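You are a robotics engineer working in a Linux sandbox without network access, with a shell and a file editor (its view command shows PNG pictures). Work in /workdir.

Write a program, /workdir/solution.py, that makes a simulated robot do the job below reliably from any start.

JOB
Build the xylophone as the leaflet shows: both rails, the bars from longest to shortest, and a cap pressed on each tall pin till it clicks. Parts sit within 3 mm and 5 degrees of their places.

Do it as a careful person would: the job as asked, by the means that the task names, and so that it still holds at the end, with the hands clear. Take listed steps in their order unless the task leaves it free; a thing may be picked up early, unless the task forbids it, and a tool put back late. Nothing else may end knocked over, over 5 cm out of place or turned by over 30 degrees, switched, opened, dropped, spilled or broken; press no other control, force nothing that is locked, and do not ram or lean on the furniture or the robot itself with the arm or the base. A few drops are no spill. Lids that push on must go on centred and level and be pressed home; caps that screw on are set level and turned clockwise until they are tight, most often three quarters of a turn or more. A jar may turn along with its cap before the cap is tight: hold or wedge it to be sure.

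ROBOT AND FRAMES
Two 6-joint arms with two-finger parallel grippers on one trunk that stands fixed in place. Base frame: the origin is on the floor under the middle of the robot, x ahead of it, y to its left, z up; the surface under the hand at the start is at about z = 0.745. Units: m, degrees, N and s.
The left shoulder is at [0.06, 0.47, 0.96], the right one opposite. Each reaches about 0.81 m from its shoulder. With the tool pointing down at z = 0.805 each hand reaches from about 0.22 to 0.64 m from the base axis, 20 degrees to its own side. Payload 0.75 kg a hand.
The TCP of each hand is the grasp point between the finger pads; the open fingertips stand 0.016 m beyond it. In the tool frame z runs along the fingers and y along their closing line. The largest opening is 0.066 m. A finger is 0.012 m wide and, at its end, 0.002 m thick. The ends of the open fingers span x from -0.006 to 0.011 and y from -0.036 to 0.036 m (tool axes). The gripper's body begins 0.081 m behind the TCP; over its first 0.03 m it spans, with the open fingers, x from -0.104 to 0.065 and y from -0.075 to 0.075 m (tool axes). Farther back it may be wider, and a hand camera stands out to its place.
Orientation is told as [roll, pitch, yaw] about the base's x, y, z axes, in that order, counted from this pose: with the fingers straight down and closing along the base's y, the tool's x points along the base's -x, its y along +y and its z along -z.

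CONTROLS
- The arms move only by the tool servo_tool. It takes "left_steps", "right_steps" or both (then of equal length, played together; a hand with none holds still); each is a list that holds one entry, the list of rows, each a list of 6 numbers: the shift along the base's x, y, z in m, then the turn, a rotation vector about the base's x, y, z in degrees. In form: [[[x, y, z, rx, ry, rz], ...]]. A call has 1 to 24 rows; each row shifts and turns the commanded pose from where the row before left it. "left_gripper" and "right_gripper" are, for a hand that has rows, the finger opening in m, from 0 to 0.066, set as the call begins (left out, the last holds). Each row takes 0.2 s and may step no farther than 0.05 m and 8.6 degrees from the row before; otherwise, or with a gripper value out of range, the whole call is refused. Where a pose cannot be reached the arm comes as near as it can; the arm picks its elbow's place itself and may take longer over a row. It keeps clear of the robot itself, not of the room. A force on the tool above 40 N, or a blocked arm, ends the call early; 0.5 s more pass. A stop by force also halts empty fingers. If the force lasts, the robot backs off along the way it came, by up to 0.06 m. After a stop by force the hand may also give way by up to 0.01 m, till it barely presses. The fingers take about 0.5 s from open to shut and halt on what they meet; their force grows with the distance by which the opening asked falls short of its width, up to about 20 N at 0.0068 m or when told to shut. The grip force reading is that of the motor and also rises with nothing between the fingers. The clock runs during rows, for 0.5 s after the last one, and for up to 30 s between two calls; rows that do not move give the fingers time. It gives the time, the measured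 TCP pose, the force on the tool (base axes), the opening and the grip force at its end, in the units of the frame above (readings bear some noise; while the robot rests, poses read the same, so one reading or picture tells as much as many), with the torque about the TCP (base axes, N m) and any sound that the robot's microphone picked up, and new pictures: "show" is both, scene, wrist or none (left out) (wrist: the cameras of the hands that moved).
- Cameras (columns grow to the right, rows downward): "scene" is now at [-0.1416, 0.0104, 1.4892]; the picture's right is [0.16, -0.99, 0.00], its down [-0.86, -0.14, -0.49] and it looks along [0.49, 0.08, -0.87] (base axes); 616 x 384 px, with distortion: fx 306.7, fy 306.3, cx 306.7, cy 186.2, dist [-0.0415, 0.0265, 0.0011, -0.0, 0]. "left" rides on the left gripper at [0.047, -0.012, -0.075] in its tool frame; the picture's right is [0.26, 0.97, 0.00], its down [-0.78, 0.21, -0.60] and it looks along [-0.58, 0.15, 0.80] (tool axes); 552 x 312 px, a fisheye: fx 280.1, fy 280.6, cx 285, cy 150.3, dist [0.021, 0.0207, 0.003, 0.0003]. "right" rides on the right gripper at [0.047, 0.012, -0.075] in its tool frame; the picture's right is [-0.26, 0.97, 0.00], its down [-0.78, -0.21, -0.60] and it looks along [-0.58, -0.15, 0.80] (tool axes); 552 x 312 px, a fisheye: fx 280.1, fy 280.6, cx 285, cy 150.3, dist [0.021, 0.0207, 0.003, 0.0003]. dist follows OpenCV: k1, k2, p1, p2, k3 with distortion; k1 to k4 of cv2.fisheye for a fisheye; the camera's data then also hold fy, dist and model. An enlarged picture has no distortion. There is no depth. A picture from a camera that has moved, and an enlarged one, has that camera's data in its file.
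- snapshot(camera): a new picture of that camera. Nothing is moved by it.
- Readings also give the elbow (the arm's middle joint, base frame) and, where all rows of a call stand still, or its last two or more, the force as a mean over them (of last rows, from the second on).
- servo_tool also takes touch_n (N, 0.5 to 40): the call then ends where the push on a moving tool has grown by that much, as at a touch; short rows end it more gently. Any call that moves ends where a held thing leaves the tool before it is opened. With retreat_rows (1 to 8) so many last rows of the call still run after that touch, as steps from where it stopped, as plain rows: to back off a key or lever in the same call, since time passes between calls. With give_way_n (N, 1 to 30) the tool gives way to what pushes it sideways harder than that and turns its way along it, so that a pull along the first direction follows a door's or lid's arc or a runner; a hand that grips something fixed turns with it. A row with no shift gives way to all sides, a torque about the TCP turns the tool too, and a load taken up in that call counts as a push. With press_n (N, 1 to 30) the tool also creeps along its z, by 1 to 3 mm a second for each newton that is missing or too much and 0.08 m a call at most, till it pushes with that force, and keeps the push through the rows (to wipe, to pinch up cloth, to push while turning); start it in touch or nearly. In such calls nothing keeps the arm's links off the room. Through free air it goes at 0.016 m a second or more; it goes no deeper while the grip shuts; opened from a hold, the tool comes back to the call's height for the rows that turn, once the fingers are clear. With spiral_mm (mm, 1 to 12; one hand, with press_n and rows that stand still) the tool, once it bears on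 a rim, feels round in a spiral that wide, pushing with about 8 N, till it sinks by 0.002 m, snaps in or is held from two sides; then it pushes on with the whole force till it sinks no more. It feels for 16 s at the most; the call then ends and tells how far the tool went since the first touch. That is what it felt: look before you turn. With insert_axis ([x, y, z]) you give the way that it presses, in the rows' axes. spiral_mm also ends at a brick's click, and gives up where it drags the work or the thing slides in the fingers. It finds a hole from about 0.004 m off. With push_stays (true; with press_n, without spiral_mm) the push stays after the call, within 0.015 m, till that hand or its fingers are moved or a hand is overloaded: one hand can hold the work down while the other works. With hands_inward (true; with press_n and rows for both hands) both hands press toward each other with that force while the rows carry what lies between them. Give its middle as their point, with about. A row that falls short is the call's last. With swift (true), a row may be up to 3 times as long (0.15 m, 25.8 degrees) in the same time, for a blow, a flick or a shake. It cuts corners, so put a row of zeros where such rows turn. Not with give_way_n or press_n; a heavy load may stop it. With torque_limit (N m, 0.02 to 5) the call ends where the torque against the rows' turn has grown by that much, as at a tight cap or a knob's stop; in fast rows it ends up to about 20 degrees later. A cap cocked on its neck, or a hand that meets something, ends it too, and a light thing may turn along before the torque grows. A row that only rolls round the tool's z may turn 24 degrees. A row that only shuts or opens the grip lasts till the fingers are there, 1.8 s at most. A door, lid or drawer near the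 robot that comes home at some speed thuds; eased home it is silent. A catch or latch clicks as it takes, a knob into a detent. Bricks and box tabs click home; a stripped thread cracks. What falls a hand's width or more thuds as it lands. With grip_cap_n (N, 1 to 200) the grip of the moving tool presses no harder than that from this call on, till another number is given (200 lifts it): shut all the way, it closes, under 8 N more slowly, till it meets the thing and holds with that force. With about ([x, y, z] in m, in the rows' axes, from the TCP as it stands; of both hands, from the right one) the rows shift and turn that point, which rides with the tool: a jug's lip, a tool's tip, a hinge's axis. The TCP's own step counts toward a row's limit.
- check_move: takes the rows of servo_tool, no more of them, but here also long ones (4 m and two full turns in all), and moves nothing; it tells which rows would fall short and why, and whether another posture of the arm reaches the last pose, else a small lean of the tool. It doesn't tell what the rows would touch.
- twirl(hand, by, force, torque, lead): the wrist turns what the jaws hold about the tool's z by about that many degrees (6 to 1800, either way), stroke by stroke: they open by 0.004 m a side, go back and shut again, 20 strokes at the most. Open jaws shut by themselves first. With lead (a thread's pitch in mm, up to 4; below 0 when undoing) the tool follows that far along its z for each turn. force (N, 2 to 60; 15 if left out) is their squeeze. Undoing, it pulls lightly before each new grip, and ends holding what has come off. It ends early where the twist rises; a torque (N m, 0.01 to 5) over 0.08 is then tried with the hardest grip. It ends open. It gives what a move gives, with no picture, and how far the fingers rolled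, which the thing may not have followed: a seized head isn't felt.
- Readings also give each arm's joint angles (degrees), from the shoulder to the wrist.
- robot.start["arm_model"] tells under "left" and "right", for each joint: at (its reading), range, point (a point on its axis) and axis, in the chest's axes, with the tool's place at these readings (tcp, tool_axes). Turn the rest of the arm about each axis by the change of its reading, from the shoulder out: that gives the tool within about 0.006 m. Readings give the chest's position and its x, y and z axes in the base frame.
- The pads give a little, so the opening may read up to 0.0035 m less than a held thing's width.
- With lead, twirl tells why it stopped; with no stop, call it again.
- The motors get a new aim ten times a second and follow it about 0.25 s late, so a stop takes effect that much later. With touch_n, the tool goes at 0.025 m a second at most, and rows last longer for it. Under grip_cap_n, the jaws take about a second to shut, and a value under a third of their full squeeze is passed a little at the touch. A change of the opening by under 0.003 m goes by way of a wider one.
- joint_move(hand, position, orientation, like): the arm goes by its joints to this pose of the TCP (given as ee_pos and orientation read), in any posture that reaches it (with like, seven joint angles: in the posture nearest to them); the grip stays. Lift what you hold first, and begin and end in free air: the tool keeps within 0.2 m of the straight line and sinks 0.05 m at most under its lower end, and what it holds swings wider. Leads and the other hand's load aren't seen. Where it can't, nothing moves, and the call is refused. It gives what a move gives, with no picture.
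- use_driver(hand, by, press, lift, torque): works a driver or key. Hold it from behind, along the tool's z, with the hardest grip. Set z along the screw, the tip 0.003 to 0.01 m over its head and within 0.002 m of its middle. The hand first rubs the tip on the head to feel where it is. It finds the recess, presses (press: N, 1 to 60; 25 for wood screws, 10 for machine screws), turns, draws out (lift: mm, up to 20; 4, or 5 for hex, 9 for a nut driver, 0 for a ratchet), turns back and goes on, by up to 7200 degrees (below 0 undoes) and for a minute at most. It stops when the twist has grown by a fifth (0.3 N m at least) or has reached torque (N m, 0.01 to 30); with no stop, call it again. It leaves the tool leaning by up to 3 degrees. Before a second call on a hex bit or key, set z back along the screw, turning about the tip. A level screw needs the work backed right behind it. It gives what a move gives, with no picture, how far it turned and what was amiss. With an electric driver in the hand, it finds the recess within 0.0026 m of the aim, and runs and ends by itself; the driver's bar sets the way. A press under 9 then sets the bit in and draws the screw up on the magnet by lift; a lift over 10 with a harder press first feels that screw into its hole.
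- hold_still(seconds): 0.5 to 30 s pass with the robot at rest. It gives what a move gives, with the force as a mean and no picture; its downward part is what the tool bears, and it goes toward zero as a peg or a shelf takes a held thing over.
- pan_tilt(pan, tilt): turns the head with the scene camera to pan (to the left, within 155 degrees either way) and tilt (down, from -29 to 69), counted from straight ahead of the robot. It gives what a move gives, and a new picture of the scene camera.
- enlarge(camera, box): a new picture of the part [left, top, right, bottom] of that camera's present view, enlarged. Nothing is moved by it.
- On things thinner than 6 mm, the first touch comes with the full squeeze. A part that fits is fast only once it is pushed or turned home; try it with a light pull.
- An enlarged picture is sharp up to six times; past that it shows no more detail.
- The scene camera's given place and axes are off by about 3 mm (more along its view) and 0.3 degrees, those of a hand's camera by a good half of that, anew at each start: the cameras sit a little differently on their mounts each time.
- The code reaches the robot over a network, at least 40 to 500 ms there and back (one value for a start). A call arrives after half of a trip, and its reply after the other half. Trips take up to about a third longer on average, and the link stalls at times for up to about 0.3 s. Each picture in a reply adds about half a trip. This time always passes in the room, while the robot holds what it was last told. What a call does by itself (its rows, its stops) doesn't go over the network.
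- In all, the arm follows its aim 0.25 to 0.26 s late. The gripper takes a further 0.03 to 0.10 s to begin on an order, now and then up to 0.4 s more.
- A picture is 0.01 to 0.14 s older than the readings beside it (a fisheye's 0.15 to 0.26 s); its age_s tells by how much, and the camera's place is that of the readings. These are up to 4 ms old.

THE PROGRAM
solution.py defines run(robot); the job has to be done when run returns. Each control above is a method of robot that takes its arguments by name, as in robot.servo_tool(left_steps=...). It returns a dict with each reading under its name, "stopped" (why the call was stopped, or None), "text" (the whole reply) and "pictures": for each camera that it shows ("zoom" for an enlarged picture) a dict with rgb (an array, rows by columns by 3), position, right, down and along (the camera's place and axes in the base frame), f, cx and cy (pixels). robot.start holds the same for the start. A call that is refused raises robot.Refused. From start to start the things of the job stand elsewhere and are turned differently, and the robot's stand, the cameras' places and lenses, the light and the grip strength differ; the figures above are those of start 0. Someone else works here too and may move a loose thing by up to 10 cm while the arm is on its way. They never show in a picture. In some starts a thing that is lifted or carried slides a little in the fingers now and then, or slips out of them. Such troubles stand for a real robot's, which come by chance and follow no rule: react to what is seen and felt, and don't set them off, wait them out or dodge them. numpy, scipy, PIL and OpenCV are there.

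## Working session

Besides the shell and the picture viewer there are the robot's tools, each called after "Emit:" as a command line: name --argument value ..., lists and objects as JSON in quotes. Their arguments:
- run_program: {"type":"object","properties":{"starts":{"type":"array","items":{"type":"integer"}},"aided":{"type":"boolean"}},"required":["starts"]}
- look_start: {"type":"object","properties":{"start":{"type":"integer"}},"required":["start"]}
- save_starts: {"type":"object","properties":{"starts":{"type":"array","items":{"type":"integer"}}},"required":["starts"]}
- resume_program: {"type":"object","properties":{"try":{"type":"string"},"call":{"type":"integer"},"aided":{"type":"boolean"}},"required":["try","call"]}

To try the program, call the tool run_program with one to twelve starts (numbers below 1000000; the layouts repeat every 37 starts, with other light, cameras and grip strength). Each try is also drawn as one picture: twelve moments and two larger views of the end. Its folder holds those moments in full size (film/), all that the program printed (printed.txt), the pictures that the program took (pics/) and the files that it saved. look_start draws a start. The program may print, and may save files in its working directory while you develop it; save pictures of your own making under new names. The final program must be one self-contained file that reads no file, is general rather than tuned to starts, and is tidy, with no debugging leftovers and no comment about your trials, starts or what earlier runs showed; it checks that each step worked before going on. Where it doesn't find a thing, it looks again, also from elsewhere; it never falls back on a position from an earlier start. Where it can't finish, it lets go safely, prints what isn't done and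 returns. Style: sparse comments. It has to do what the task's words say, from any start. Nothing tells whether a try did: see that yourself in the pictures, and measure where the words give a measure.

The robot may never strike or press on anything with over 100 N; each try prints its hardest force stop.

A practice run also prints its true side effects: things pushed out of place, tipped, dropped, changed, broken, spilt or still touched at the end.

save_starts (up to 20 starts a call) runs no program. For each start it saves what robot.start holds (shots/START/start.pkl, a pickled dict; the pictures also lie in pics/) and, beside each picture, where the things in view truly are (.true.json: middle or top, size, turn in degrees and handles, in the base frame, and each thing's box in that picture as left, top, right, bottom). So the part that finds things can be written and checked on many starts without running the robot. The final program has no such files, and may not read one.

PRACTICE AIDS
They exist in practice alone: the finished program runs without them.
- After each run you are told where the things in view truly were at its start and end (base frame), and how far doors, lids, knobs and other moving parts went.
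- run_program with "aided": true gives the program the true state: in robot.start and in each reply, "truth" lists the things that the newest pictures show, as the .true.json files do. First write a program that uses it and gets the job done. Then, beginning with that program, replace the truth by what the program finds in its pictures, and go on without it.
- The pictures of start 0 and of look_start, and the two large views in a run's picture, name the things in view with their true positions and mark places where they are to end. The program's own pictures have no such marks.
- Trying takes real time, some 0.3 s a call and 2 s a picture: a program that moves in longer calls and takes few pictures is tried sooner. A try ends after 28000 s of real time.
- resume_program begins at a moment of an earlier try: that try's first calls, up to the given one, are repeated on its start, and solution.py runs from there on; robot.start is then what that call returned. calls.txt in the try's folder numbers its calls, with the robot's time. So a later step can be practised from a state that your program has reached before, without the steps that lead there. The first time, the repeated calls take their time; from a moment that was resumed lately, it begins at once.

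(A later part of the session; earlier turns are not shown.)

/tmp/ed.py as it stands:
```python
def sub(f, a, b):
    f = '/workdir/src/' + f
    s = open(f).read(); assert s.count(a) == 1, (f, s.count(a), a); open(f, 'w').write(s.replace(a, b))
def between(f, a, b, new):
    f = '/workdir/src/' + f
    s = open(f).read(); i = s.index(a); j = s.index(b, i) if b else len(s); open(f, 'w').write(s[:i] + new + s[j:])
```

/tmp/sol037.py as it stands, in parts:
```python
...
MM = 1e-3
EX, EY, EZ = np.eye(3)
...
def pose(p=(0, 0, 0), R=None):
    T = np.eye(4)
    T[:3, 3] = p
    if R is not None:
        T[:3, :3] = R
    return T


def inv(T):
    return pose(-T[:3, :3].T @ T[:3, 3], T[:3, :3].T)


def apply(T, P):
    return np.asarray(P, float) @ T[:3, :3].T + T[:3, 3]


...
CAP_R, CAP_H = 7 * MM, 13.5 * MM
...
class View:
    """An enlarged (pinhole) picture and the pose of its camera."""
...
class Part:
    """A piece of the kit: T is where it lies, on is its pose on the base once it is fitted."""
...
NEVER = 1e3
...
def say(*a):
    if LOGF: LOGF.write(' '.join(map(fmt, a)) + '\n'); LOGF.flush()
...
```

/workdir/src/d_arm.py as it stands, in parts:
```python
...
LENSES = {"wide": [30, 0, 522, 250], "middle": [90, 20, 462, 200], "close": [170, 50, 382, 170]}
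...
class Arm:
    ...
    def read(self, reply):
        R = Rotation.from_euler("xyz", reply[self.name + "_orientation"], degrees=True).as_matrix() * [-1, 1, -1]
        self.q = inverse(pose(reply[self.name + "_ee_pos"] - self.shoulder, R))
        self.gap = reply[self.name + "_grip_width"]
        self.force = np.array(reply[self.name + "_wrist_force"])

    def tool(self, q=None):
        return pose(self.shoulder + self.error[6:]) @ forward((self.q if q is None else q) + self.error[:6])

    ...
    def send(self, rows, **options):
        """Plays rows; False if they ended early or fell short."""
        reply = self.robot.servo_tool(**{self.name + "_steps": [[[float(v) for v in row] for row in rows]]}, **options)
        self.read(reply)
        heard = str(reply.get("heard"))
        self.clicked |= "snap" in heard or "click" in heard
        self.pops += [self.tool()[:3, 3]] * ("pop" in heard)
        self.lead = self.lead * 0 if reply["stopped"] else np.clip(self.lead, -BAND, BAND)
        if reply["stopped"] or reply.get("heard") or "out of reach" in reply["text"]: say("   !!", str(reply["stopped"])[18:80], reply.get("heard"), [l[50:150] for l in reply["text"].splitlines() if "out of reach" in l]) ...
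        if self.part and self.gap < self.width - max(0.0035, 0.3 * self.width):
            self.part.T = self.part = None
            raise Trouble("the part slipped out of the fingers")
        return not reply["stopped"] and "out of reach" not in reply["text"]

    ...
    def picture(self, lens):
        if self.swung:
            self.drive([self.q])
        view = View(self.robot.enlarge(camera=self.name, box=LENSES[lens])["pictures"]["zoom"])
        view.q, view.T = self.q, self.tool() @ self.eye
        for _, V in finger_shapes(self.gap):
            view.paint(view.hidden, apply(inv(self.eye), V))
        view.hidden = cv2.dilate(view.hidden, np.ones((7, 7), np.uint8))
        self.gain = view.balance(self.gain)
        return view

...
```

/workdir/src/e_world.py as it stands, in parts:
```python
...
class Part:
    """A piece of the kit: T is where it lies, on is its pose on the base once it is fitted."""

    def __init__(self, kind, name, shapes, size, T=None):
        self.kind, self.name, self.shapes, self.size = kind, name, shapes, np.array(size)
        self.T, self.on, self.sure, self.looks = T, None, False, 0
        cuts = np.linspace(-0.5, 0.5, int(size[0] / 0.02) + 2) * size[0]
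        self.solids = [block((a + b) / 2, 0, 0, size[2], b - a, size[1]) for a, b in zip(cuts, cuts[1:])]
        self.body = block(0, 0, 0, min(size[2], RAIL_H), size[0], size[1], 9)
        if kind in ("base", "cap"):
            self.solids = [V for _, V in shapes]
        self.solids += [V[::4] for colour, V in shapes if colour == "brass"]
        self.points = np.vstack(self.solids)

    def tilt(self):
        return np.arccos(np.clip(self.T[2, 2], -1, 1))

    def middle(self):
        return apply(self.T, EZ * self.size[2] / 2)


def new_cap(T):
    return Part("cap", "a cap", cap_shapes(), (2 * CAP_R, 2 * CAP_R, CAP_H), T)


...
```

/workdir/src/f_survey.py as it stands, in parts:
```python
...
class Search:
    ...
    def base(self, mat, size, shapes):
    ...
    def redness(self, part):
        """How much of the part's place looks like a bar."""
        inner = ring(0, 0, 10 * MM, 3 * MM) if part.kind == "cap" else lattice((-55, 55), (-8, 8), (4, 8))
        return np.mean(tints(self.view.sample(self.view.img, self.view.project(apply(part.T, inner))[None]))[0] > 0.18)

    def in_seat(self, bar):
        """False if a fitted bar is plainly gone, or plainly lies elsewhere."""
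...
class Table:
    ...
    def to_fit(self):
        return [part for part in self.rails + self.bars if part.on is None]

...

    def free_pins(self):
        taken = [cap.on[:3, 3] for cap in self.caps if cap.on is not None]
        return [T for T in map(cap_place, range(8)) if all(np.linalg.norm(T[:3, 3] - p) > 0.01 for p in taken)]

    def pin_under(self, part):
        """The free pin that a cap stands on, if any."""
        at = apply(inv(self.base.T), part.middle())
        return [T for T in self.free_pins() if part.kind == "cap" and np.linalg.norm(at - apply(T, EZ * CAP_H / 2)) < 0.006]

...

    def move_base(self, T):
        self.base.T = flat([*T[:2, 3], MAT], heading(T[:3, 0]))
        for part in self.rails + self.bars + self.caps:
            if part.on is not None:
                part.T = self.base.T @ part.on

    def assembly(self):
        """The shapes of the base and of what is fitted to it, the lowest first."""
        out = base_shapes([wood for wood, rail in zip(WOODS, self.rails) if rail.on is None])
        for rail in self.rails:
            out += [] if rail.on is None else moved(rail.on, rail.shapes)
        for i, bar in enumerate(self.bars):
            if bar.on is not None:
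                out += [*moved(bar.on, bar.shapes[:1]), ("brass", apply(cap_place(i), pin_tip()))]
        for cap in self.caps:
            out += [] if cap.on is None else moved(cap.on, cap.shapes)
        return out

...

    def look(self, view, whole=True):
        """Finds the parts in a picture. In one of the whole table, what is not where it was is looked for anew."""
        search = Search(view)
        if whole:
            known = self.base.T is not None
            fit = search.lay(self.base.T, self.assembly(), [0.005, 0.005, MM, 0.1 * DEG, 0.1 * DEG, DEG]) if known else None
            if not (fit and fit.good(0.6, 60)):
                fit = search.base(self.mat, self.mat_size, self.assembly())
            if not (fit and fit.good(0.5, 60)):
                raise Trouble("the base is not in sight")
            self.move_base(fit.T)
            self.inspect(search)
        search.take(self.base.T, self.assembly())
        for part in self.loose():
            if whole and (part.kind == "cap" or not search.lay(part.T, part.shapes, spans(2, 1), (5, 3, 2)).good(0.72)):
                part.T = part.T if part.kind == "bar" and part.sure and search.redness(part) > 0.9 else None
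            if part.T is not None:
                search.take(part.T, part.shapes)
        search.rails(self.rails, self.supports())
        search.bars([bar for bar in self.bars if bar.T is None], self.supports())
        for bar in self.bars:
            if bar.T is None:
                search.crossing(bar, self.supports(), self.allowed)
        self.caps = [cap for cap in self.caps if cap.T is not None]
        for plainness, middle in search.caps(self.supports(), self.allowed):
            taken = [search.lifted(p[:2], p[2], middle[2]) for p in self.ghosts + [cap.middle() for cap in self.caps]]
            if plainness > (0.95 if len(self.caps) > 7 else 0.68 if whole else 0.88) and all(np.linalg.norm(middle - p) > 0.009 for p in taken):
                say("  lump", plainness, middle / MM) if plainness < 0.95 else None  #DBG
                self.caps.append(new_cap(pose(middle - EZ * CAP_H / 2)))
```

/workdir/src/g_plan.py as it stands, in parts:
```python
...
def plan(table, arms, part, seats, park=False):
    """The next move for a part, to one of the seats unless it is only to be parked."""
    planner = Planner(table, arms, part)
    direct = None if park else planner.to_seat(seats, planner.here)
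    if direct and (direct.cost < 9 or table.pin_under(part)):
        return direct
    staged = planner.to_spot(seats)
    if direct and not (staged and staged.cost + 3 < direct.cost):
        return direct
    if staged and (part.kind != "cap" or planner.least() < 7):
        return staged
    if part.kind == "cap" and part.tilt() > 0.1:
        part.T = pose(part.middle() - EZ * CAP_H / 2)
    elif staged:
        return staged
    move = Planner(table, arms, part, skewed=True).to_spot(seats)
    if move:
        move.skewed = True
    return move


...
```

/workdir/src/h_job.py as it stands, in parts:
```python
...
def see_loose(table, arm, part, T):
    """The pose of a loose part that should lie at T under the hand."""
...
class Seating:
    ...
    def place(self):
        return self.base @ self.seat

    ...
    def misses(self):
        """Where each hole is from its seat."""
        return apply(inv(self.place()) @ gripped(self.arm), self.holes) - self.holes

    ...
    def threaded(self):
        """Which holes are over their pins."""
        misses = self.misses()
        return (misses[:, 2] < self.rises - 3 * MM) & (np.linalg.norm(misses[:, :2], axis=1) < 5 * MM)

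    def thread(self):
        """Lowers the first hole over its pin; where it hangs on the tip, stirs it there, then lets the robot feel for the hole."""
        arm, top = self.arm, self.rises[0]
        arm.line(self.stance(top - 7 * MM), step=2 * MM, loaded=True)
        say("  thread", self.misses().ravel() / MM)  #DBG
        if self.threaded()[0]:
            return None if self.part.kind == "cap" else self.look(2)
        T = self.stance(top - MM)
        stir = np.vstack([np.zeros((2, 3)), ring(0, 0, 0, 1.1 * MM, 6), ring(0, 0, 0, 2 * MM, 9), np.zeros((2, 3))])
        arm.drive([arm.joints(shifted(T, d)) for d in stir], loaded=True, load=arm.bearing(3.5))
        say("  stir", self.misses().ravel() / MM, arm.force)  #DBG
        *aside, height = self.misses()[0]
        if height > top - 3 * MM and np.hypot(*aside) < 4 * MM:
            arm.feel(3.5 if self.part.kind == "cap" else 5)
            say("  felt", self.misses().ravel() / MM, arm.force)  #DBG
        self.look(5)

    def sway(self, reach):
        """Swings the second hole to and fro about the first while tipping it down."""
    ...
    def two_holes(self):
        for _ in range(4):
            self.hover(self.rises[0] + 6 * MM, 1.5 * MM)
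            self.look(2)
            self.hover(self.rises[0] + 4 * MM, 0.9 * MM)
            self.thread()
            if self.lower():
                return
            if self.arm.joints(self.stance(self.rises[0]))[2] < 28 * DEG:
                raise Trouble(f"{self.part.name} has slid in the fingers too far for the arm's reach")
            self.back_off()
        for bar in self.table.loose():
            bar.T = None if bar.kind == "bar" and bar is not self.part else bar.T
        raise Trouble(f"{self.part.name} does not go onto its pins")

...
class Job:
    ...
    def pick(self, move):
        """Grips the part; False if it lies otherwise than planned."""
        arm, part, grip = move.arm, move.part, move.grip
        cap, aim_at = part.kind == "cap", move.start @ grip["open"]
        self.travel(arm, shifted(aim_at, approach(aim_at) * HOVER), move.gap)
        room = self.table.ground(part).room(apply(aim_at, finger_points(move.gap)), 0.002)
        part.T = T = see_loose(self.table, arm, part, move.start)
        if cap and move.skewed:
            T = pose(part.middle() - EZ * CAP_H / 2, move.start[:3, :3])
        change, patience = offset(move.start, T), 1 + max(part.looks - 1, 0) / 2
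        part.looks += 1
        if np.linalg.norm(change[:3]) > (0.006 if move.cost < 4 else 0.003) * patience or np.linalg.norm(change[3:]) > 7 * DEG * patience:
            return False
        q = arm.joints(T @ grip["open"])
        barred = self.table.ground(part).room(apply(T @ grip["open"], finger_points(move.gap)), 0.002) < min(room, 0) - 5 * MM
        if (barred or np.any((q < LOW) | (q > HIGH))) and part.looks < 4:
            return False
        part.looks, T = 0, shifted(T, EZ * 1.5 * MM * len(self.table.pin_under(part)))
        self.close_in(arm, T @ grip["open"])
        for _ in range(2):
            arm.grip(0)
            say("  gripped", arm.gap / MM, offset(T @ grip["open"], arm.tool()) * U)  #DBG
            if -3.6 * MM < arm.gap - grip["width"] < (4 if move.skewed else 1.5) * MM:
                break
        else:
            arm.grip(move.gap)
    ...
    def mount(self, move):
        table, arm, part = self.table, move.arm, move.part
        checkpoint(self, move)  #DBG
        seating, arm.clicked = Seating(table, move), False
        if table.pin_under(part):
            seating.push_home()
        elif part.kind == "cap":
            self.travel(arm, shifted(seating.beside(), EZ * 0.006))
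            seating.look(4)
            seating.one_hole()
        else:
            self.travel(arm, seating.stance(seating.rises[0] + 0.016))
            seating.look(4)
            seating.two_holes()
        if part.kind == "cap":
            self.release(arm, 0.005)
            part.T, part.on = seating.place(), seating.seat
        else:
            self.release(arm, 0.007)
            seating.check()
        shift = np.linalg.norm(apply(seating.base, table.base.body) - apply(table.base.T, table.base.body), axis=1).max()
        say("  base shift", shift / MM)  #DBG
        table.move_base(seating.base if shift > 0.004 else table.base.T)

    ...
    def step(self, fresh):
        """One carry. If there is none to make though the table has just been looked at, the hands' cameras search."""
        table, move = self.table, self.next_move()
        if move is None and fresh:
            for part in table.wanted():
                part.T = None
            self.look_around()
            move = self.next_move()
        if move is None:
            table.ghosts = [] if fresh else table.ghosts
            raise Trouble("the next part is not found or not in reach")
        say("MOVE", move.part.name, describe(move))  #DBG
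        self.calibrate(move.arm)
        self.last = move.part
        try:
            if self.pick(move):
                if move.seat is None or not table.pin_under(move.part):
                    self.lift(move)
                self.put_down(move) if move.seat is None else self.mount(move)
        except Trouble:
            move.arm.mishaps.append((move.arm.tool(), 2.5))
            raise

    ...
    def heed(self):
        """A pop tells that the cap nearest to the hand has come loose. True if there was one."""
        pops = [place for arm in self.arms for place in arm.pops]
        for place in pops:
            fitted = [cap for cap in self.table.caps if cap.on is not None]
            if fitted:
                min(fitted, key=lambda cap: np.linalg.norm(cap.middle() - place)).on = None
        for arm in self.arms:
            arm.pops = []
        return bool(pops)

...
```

View /tmp/m.png

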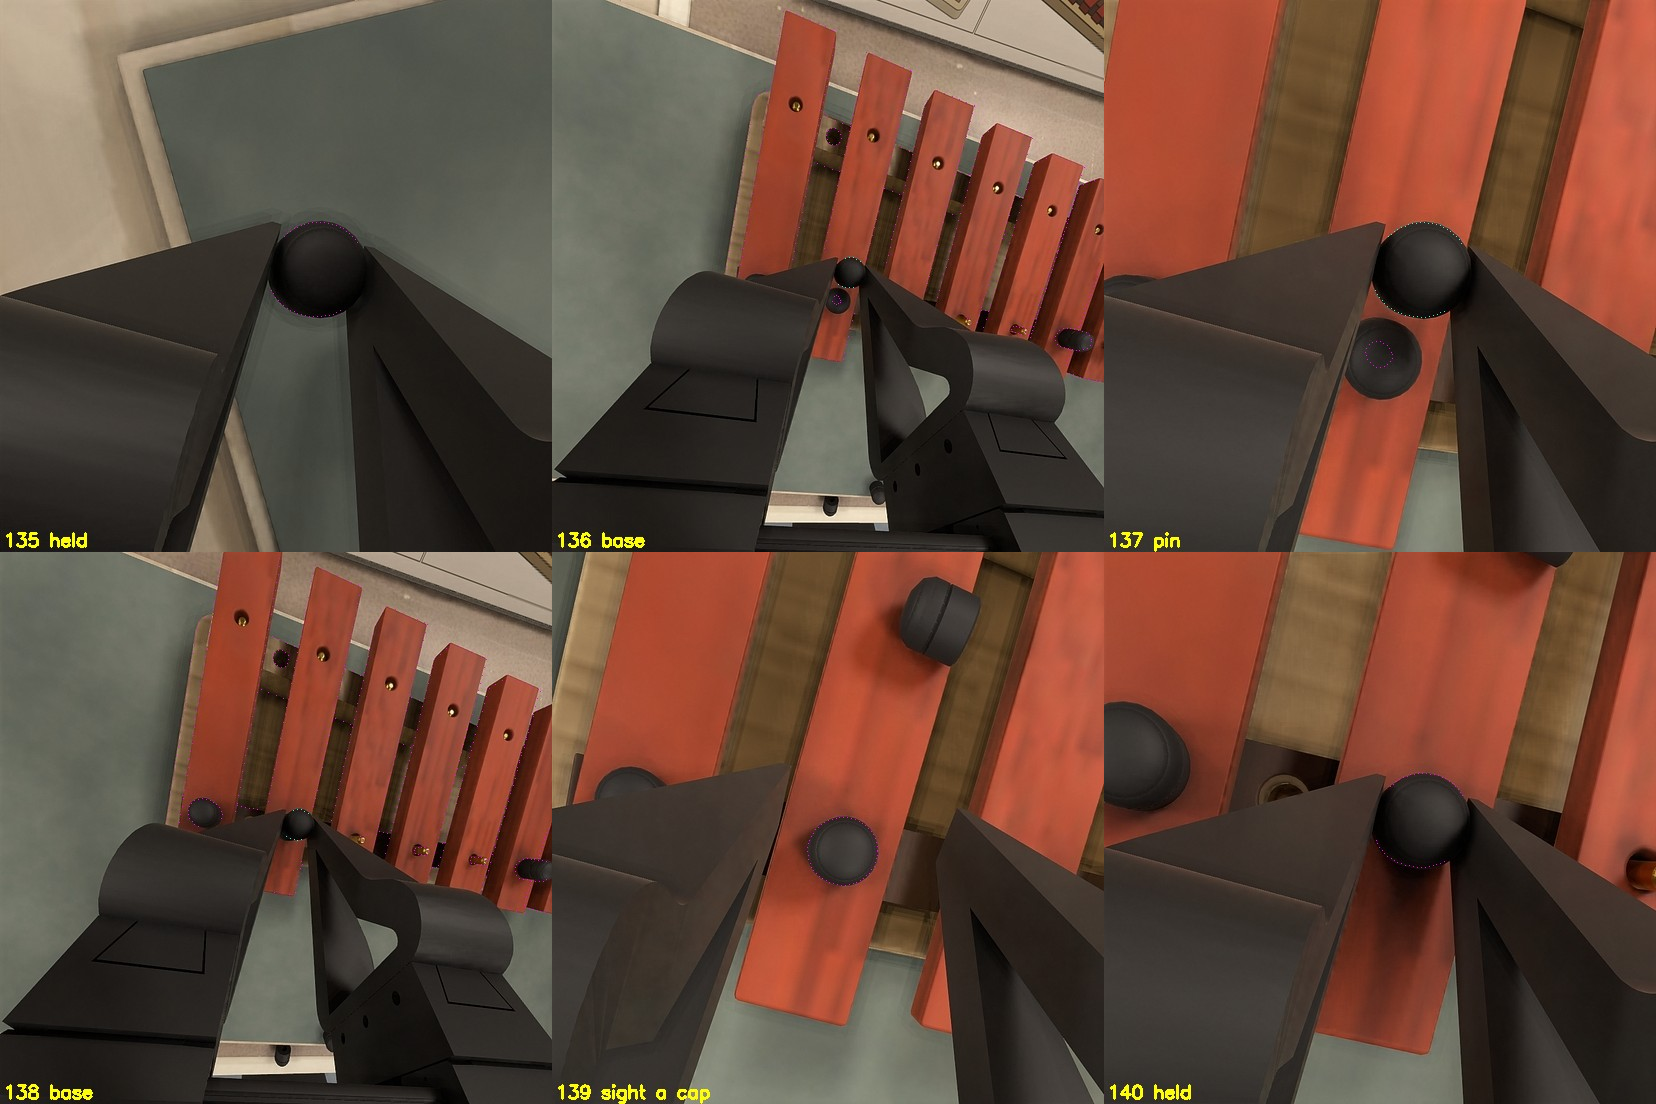

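```bash
cd /workdir
grep -B22 -A3 "does not click" runs/037_start49/log.txt | cut -c1-150; for s in 55 119; do echo == $s; grep -B9 -A1 "missed a cap" runs/037_start$s/log.txt | cut -c1-150; done; for s in 149 159 165; do echo == $s; grep -B8 "are stopped" runs/037_start$s/log.txt | grep -v "pic \|orient\|travel"| cut -c1-150; done; grep -h "^  down" runs/037*/log.txt | awk '{print $2}' | sort -n | awk '{a[NR]=$1} END{print a[1],a[int(NR*.05)],a[int(NR/2)],a[int(NR*.9)],a[int(NR*.95)],a[NR-8],a[NR-6],a[NR-4],a[NR-2],a[NR]}'
```

```text
  base others 0.83 0.84
base 0.88 135 0.45 hol:1.00 map:0.58 red:0.92 wal:0.00 woo:0.95 [-0.7 0.4 0.2 -0.0 0.0 -0.3]
  pic 114 base
  misses [-2.6 -8.0 0.5]
base 0.80 111 0.46 bra:0.75 hol:0.55 map:0.75 red:0.90 wal:0.00 woo:1.00 [0.2 0.1 0.1 -0.0 0.0 0.2]
  pic 115 base
  misses [14.9 -2.1 10.0]
held 0.53 18 0.58 bla:0.53 [0.0 0.0 0.0 -0.0 0.0 -0.0] gap 12.70
  pin 0.63 12 0.43 [1.2 0.3 0.0 0.0 0.0 0.0]
  pic 116 pin
  hover 1.60 [1.4 -0.1 10.5]
  hover 0.65 [-0.4 0.0 10.0]
  thread [1.4 0.8 7.5]
  stir [0.8 -0.2 7.3] [-8.0 -12.5 4.8]
  felt [1.3 2.3 7.0] [4.1 7.2 8.9]
  base others 0.78 0.79
base 0.83 125 0.46 hol:0.62 map:0.50 red:0.91 wal:0.17 woo:1.00 [-0.7 1.0 -0.6 -0.0 0.0 -0.1]
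  pic 117 base
  misses [2.5 2.2 7.5]
base 0.83 119 0.52 bra:0.83 hol:0.59 map:0.57 red:0.93 wal:0.20 woo:1.00 [0.1 -0.3 0.4 0.0 0.0 0.1]
  pic 118 base
  misses [15.4 -0.3 10.3]
TROUBLE a cap does not click onto its pin
travel right 32 [-0.6 0.3 0.9 0.2 0.1 -0.4]
  put down [0.4 -0.0 0.0 -0.0 0.1 0.2]
travel right 23 [-0.1 0.0 1.8 0.2 -0.2 0.1]
== 55
orient 0.88 52 [-1.1 -0.8 1.4 -0.2 0.2 -0.1] False
  pic 129 orient
  cap [96.0] tilt 0.00 level 756.00 -0.43
sight a cap 0.98 42 0.26 bla:0.98 [-0.8 -0.6 -0.2 -0.0 0.0 0.0]
  pic 130 sight a cap
  down 2.88 [1.3 -1.3 2.7]
  at grip 2.63 [0.3 -2.4 -1.7 0.2 0.1 0.3]
  gripped 0.20 [1.8 -3.2 -5.2 0.4 0.4 0.4]
  gripped 0.20 [1.8 -3.2 -5.3 0.4 0.4 0.4]
TROUBLE the fingers missed a cap
travel left 26 [-0.7 0.3 -0.7 -0.0 -0.1 0.0]
== 119
orient 0.73 56 [-0.1 -0.4 3.1 1.1 0.6 0.4] False
  pic 134 orient
  cap [95.5] tilt 0.00 level 756.00 0.19
sight a cap 0.98 44 0.31 bla:0.98 [-0.1 -0.8 -0.2 -0.0 0.0 0.0]
  pic 135 sight a cap
  down -1.99 [-7.5 7.1 4.0]
  at grip 0.59 [0.1 0.4 0.4 -0.5 0.1 -0.2]
  gripped 0.00 [0.7 -0.4 0.1 -0.7 0.3 -0.2]
  gripped 0.00 [0.6 -0.7 0.1 -0.6 0.2 -0.2]
TROUBLE the fingers missed a cap
travel left 24 [0.9 -0.4 0.8 -0.4 0.1 0.1]
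== 149
  put down [2.2 2.9 -0.7 -0.3 0.1 -0.5]
MOVE the maple rail left from 0.328,0.122,0.754 t89 to 0.36,0.12,90 u21 z28 l0 c4 gap16 call47 t110
sight the maple rail 0.71 238 0.55 bra:0.70 gre:0.88 hol:0.71 map:0.36 [1.7 0.5 -1.4 2.6 0.2 0.2]
  down 8.92 [-8.2 7.7 20.2]
  at grip 6.03 [-5.3 -3.1 -7.5 0.6 -0.9 -0.5]
TROUBLE the fingers are stopped on their way down
== 159
MOVE bar 1 left from 0.290,0.232,0.755 t45 to 0.39,-0.01,-75 u-76 z6 l90 c9 gap17 call145 t364
  near bar 4 1.00 58 [0.5 -0.0 0.3 0.1 0.0 0.0]
sight bar 1 1.00 111 0.27 red:1.00 [-1.2 -3.1 1.7 -9.2 0.1 2.1]
  down 8.94 [18.3 -0.1 32.5]
  at grip 12.77 [5.2 0.4 -13.7 1.3 1.9 0.4]
TROUBLE the fingers are stopped on their way down
== 165
  cap [83.6 78.9 55.3 54.6] tilt 90.00 level 745.00 -0.27
sight a cap 0.88 45 0.46 bla:0.88 [4.6 -4.5 6.7 -61.5 -65.7 0.0]
  down 7.55 [-11.4 8.2 4.0]
  at grip 4.94 [6.4 1.2 -4.9 -0.4 1.1 -0.6]
TROUBLE the fingers are stopped on their way down
--
MOVE bar 3 left from 0.297,0.386,0.753 t38 to 0.38,-0.02,90 u-22 z6 l90 c7 gap24 call204 t405
sight bar 3 0.79 114 0.34 red:0.79 [0.1 0.1 2.6 -9.7 -0.7 0.1]
  down 5.02 [16.9 -3.2 27.2]
  at grip 11.79 [1.7 -0.9 -12.3 2.5 -0.0 0.4]
TROUBLE the fingers are stopped on their way down
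-2.56 -1.39 0.30 2.41 3.77 4.14 4.68 5.66 7.55 8.94
```

```bash
cd /workdir; cat > /tmp/e3.py <<'E'
exec(open('/workdir/exp/ed.py').read())
sub('e_world.py','''    """A piece of the kit: T is where it lies, on is its pose on the base once it is fitted."""''','''    """A piece of the kit: T is where it lies, on its pose on the base once it is fitted, fast whether it has clicked."""''')
sub('e_world.py','self.T, self.on, self.sure, self.looks = T, None, False, 0','self.T, self.on, self.fast, self.sure, self.looks = T, None, False, False, 0')
between('f_survey.py','    def free_pins(self):','    def move_base','''    def caps_on(self, pin):
        return [cap for cap in self.caps if cap.on is not None and np.linalg.norm((cap.on - pin)[:3, 3]) < 0.01]

    def free_pins(self):
        return [pin for pin in map(cap_place, range(8)) if not self.caps_on(pin)]

    def place_cap(self, cap):
        """A cap that stands on a pin counts as fitted, so that it is never lifted; it still has to be pressed."""
        cap.on, at = None, apply(inv(self.base.T), cap.middle()) - EZ * CAP_H / 2
        if not self.to_fit():
            cap.on = next((pin for pin in self.free_pins() if np.linalg.norm(at - pin[:3, 3]) < 7.5 * MM), None)

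    def wanted(self):
        """The parts in sight that may be fitted next."""
        due = self.to_fit()[:1] or [cap for cap in self.caps if cap.on is not None and not cap.fast] or self.loose()
        return [part for part in due if part.T is not None]

    def steps_left(self):
        return len(self.to_fit()) + 8 - sum(cap.fast for cap in self.caps)

    def undone(self):
        caps = self.steps_left() - len(self.to_fit())
        return [part.name for part in self.to_fit() + self.askew] + [f"{caps} of the caps"] * (caps > 0)

    def seats_for(self, part):
        """A part's seat; for a loose cap, the free pin at its own end of the row."""
        if part.kind != "cap":
            return [self.seats[part]]
        return [part.on if part.on is not None else self.free_pins()[0 if part.T[1, 3] > 0 else -1]]

''')
between('f_survey.py','        for cap in self.caps:\n            say("  in seat cap"','    def look(self','''        self.caps = [cap for cap in self.caps if cap.on is None or search.redness(cap) < 0.5]
        self.askew = []
        for bar, pin in zip(self.bars, map(cap_place, range(8))):
            if bar.on is None or search.in_seat(bar):
                continue
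            if any(cap.fast for cap in self.caps_on(pin)):
                self.askew.append(bar)
            else:
                for part in [bar] + self.caps_on(pin):
                    part.T = part.on = None

''')
sub('f_survey.py','''                self.caps.append(new_cap(pose(middle - EZ * CAP_H / 2)))
''','''                self.caps.append(new_cap(pose(middle - EZ * CAP_H / 2)))
                self.place_cap(self.caps[-1])
''')
sub('g_plan.py','if direct and (direct.cost < 9 or table.pin_under(part)):','if part.on is not None or (direct and direct.cost < 9):')
sub('h_job.py','''        part.T = T = see_loose(self.table, arm, part, move.start)
''','''        part.T = T = see_loose(self.table, arm, part, move.start)
        if cap:
            loose = part.on is None
            self.table.place_cap(part)
            if loose != (part.on is None):
                return False
''')
sub('h_job.py','1.5 * MM * len(self.table.pin_under(part)))','1.5 * MM * (part.on is not None))')
sub('h_job.py','        if table.pin_under(part):\n','        if part.on is not None:\n')
sub('h_job.py','part.T, part.on = seating.place(), seating.seat\n','part.T, part.on, part.fast = seating.place(), seating.seat, True\n')
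sub('h_job.py','if move.seat is None or not table.pin_under(move.part):','if move.part.on is None:')
sub('h_job.py','''            fitted = [cap for cap in self.table.caps if cap.on is not None]
            if fitted:
                min(fitted, key=lambda cap: np.linalg.norm(cap.middle() - place)).on = None
''','''            fast = [cap for cap in self.table.caps if cap.fast]
            if fast:
                min(fast, key=lambda cap: np.linalg.norm(cap.middle() - place)).fast = False
''')
sub('h_job.py','''            say("  felt", self.misses().ravel() / MM, arm.force)  #DBG
        self.look(5)
''','''            say("  felt", self.misses().ravel() / MM, arm.force)  #DBG
        if not (self.part.kind == "cap" and arm.clicked):
            self.look(5)
''')
sub('h_job.py','''            self.thread()
            if self.threaded()[0] or arm.clicked:
''','''            self.thread()
            arm.clicked &= self.misses()[0, 2] < rise
            if self.threaded()[0] or arm.clicked:
''')
sub('d_arm.py','''        heard = str(reply.get("heard"))
        self.clicked |= "snap" in heard or "click" in heard
        self.pops += [self.tool()[:3, 3]] * ("pop" in heard)
''','''        self.listen(reply)
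''')
sub('d_arm.py','''    def tool(self, q=None):''','''    def listen(self, reply):
        heard = str(reply.get("heard"))
        self.clicked |= "snap" in heard or "click" in heard
        self.pops += [self.tool()[:3, 3]] * ("pop" in heard)

    def tool(self, q=None):''')
sub('d_arm.py','''        view = View(self.robot.enlarge(camera=self.name, box=LENSES[lens])["pictures"]["zoom"])
''','''        reply = self.robot.enlarge(camera=self.name, box=LENSES[lens])
        self.listen(reply)
        if reply.get("heard"): say("   !! in picture", reply.get("heard"))  #DBG
        view = View(reply["pictures"]["zoom"])
''')
E
python3 /tmp/e3.py; ./mk.sh; grep -n "pin_under" src/*; grep -n "def next_move" -A22 src/h_job.py | head -8
for p in "159 145" ; do set -- $p; awk '/^MOVE bar 1/{f=1} /^MOVE bar 2/{f=0} f' runs/037_start$1/log.txt | grep -v "orient\|travel\|in seat" | cut -c1-150 | head -60; done
```

```text
2264 solution.py
588:    def next_move(self):
589-        table, arms, due = self.table, self.arms, self.table.wanted()
590-        if not due or due[0].kind == "cap":
591-            side = self.out[0].side if self.out else 1
592-            due.sort(key=lambda cap: (cap is not self.last, -side * cap.T[1, 3]))
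593-            return next(filter(None, (plan(table, arms, cap, table.seats_for(cap)) for cap in due)), None)
594-        for part in table.loose():
595-            if part is not due[0] and part.T.tobytes() not in self.cleared:
MOVE bar 1 left from 0.287,0.236,0.755 t37 to 0.39,-0.01,-105 u0 z9 l39 c12 gap50 call98 t227 skew24,8
sight bar 1 1.00 82 0.28 hol:1.00 red:1.00 [1.3 -0.2 -2.2 0.3 0.3 -0.1]
  pic 27 sight bar 1
  down 3.53 [-7.4 6.1 12.9]
  at grip 3.06 [1.0 -0.7 -4.0 -0.0 0.1 0.2]
  gripped 33.90 [-0.7 -1.4 -1.9 -0.5 -0.0 1.2]
  gripped 34.20 [-0.9 -1.3 -2.0 -0.5 -0.0 1.3]
TROUBLE the fingers missed bar 1
survey 16 loose; 8 caps []
  pic 28 survey
MOVE bar 1 left from 0.288,0.237,0.754 t36 to 0.39,-0.01,-105 u0 z9 l39 c14 gap43 call121 t272 skew-24,-8
sight bar 1 1.00 92 0.36 hol:1.00 red:1.00 [1.3 -1.0 0.1 0.5 0.6 0.1]
  pic 29 sight bar 1
  down 2.84 [-7.0 7.6 16.0]
  at grip 1.88 [2.0 -1.6 -1.7 0.5 0.2 0.5]
  gripped 33.40 [2.6 -2.0 -0.4 0.6 0.5 -0.4]
  gripped 33.60 [3.0 -2.3 -0.2 0.5 0.6 -0.2]
TROUBLE the fingers missed bar 1
survey 16 loose; 8 caps []
  pic 30 survey
MOVE bar 1 left from 0.287,0.236,0.753 t37 to 0.39,-0.01,-105 u68 z12 l39 c15 gap50 call139 t319 skew24,8
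sight bar 1 0.99 72 0.26 hol:1.00 red:0.98 [-1.8 -2.6 0.2 -0.5 0.3 -1.0]
  pic 31 sight bar 1
MOVE bar 1 left from 0.289,0.234,0.755 t37 to 0.39,-0.01,-75 u-49 z6 l90 c13 gap17 call142 t346 skew-0,8
  near bar 4 1.00 67 [-1.4 1.3 0.6 0.1 0.1 -0.0]
sight bar 1 0.92 113 0.35 red:0.92 [2.2 0.6 -0.8 7.6 -0.1 -1.0]
  pic 32 sight bar 1
MOVE bar 1 left from 0.290,0.232,0.755 t45 to 0.39,-0.01,-75 u-76 z6 l90 c9 gap17 call145 t364
  near bar 4 1.00 58 [0.5 -0.0 0.3 0.1 0.0 0.0]
sight bar 1 1.00 111 0.27 red:1.00 [-1.2 -3.1 1.7 -9.2 0.1 2.1]
  pic 33 sight bar 1
  down 8.94 [18.3 -0.1 32.5]
  at grip 12.77 [5.2 0.4 -13.7 1.3 1.9 0.4]
TROUBLE the fingers are stopped on their way down
survey 16 loose; 8 caps []
  pic 34 survey
MOVE bar 1 left from 0.287,0.233,0.756 t36 to 0.39,-0.01,-90 u0 z6 l90 c12 gap17 call162 t389 skew-0,-8
  near bar 4 0.96 76 [-0.3 1.0 0.5 -0.2 -0.1 -0.1]
sight bar 1 1.00 123 0.31 red:1.00 [0.2 -0.0 -1.0 -0.7 -0.6 0.1]
  pic 35 sight bar 1
  down 3.05 [8.7 -3.9 9.7]
  at grip 1.94 [0.5 -0.9 -2.8 -0.4 -0.0 -0.1]
  gripped 11.20 [0.2 -0.4 -2.4 -0.6 0.2 -0.1]
held 0.98 64 0.24 red:0.98 [-0.4 -0.2 0.6 1.9 -0.7 -0.1] gap 11.30
  pic 36 held
held 1.00 65 0.22 red:1.00 [-0.0 -0.0 -0.2 0.4 0.1 0.0] gap 11.20
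  put down [-0.1 -0.3 -0.1 0.1 -0.4 -0.2]
MOVE bar 1 left from 0.391,-0.010,0.756 t0 to seat u-49 z9 l30 c0 gap38 call180 t458
sight bar 1 1.00 97 0.23 hol:1.00 red:1.00 [1.0 -10.2 0.3 -0.5 0.1 0.2]
  pic 37 sight bar 1
MOVE bar 1 left from 0.380,-0.011,0.756 t0 to seat u-49 z9 l30 c0 gap38 call184 t472
sight bar 1 0.99 94 0.22 hol:1.00 red:0.99 [-0.0 0.3 0.5 1.0 0.2 0.0]
  pic 38 sight bar 1
  down 2.41 [-4.1 4.0 4.4]
  at grip 0.62 [-0.7 0.1 0.1 0.1 -0.2 -0.2]
  gripped 25.50 [-0.7 1.0 0.4 -0.2 -0.1 -0.3]
held 0.99 88 0.39 hol:1.00 red:0.98 [0.4 -0.9 0.9 -0.3 0.3 0.3] gap 25.50
  pic 39 held
held 0.92 83 0.38 hol:0.79 red:0.97 [0.1 0.0 -0.3 -0.3 0.1 0.1] gap 25.50
  base others 0.57 0.58
```

```bash
cd /workdir; ls; wc -l src/*; cat mk.sh
```

```text
__pycache__
exp
lay.py
lay2.py
mk.sh
mont.py
pics
runs
shots
solution.py
src
start0
    93 src/a_geom.py
    96 src/b_parts.py
   246 src/c_vision.py
   225 src/d_arm.py
   143 src/e_world.py
   448 src/f_survey.py
   255 src/g_plan.py
   676 src/h_job.py
    82 src/z_debug.py
  2264 total
#!/bin/bash
# mk.sh [python lines appended]  -> debug build ; mk.sh final -> clean build
cd /workdir
if [ "$1" = final ]; then cat src/[a-y]_*.py | grep -v '#DBG$' > solution.py; else cat src/[a-z]_*.py > solution.py; for l in "$@"; do echo "$l" >> solution.py; done; fi
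python3 -m py_compile solution.py && wc -l solution.py
```

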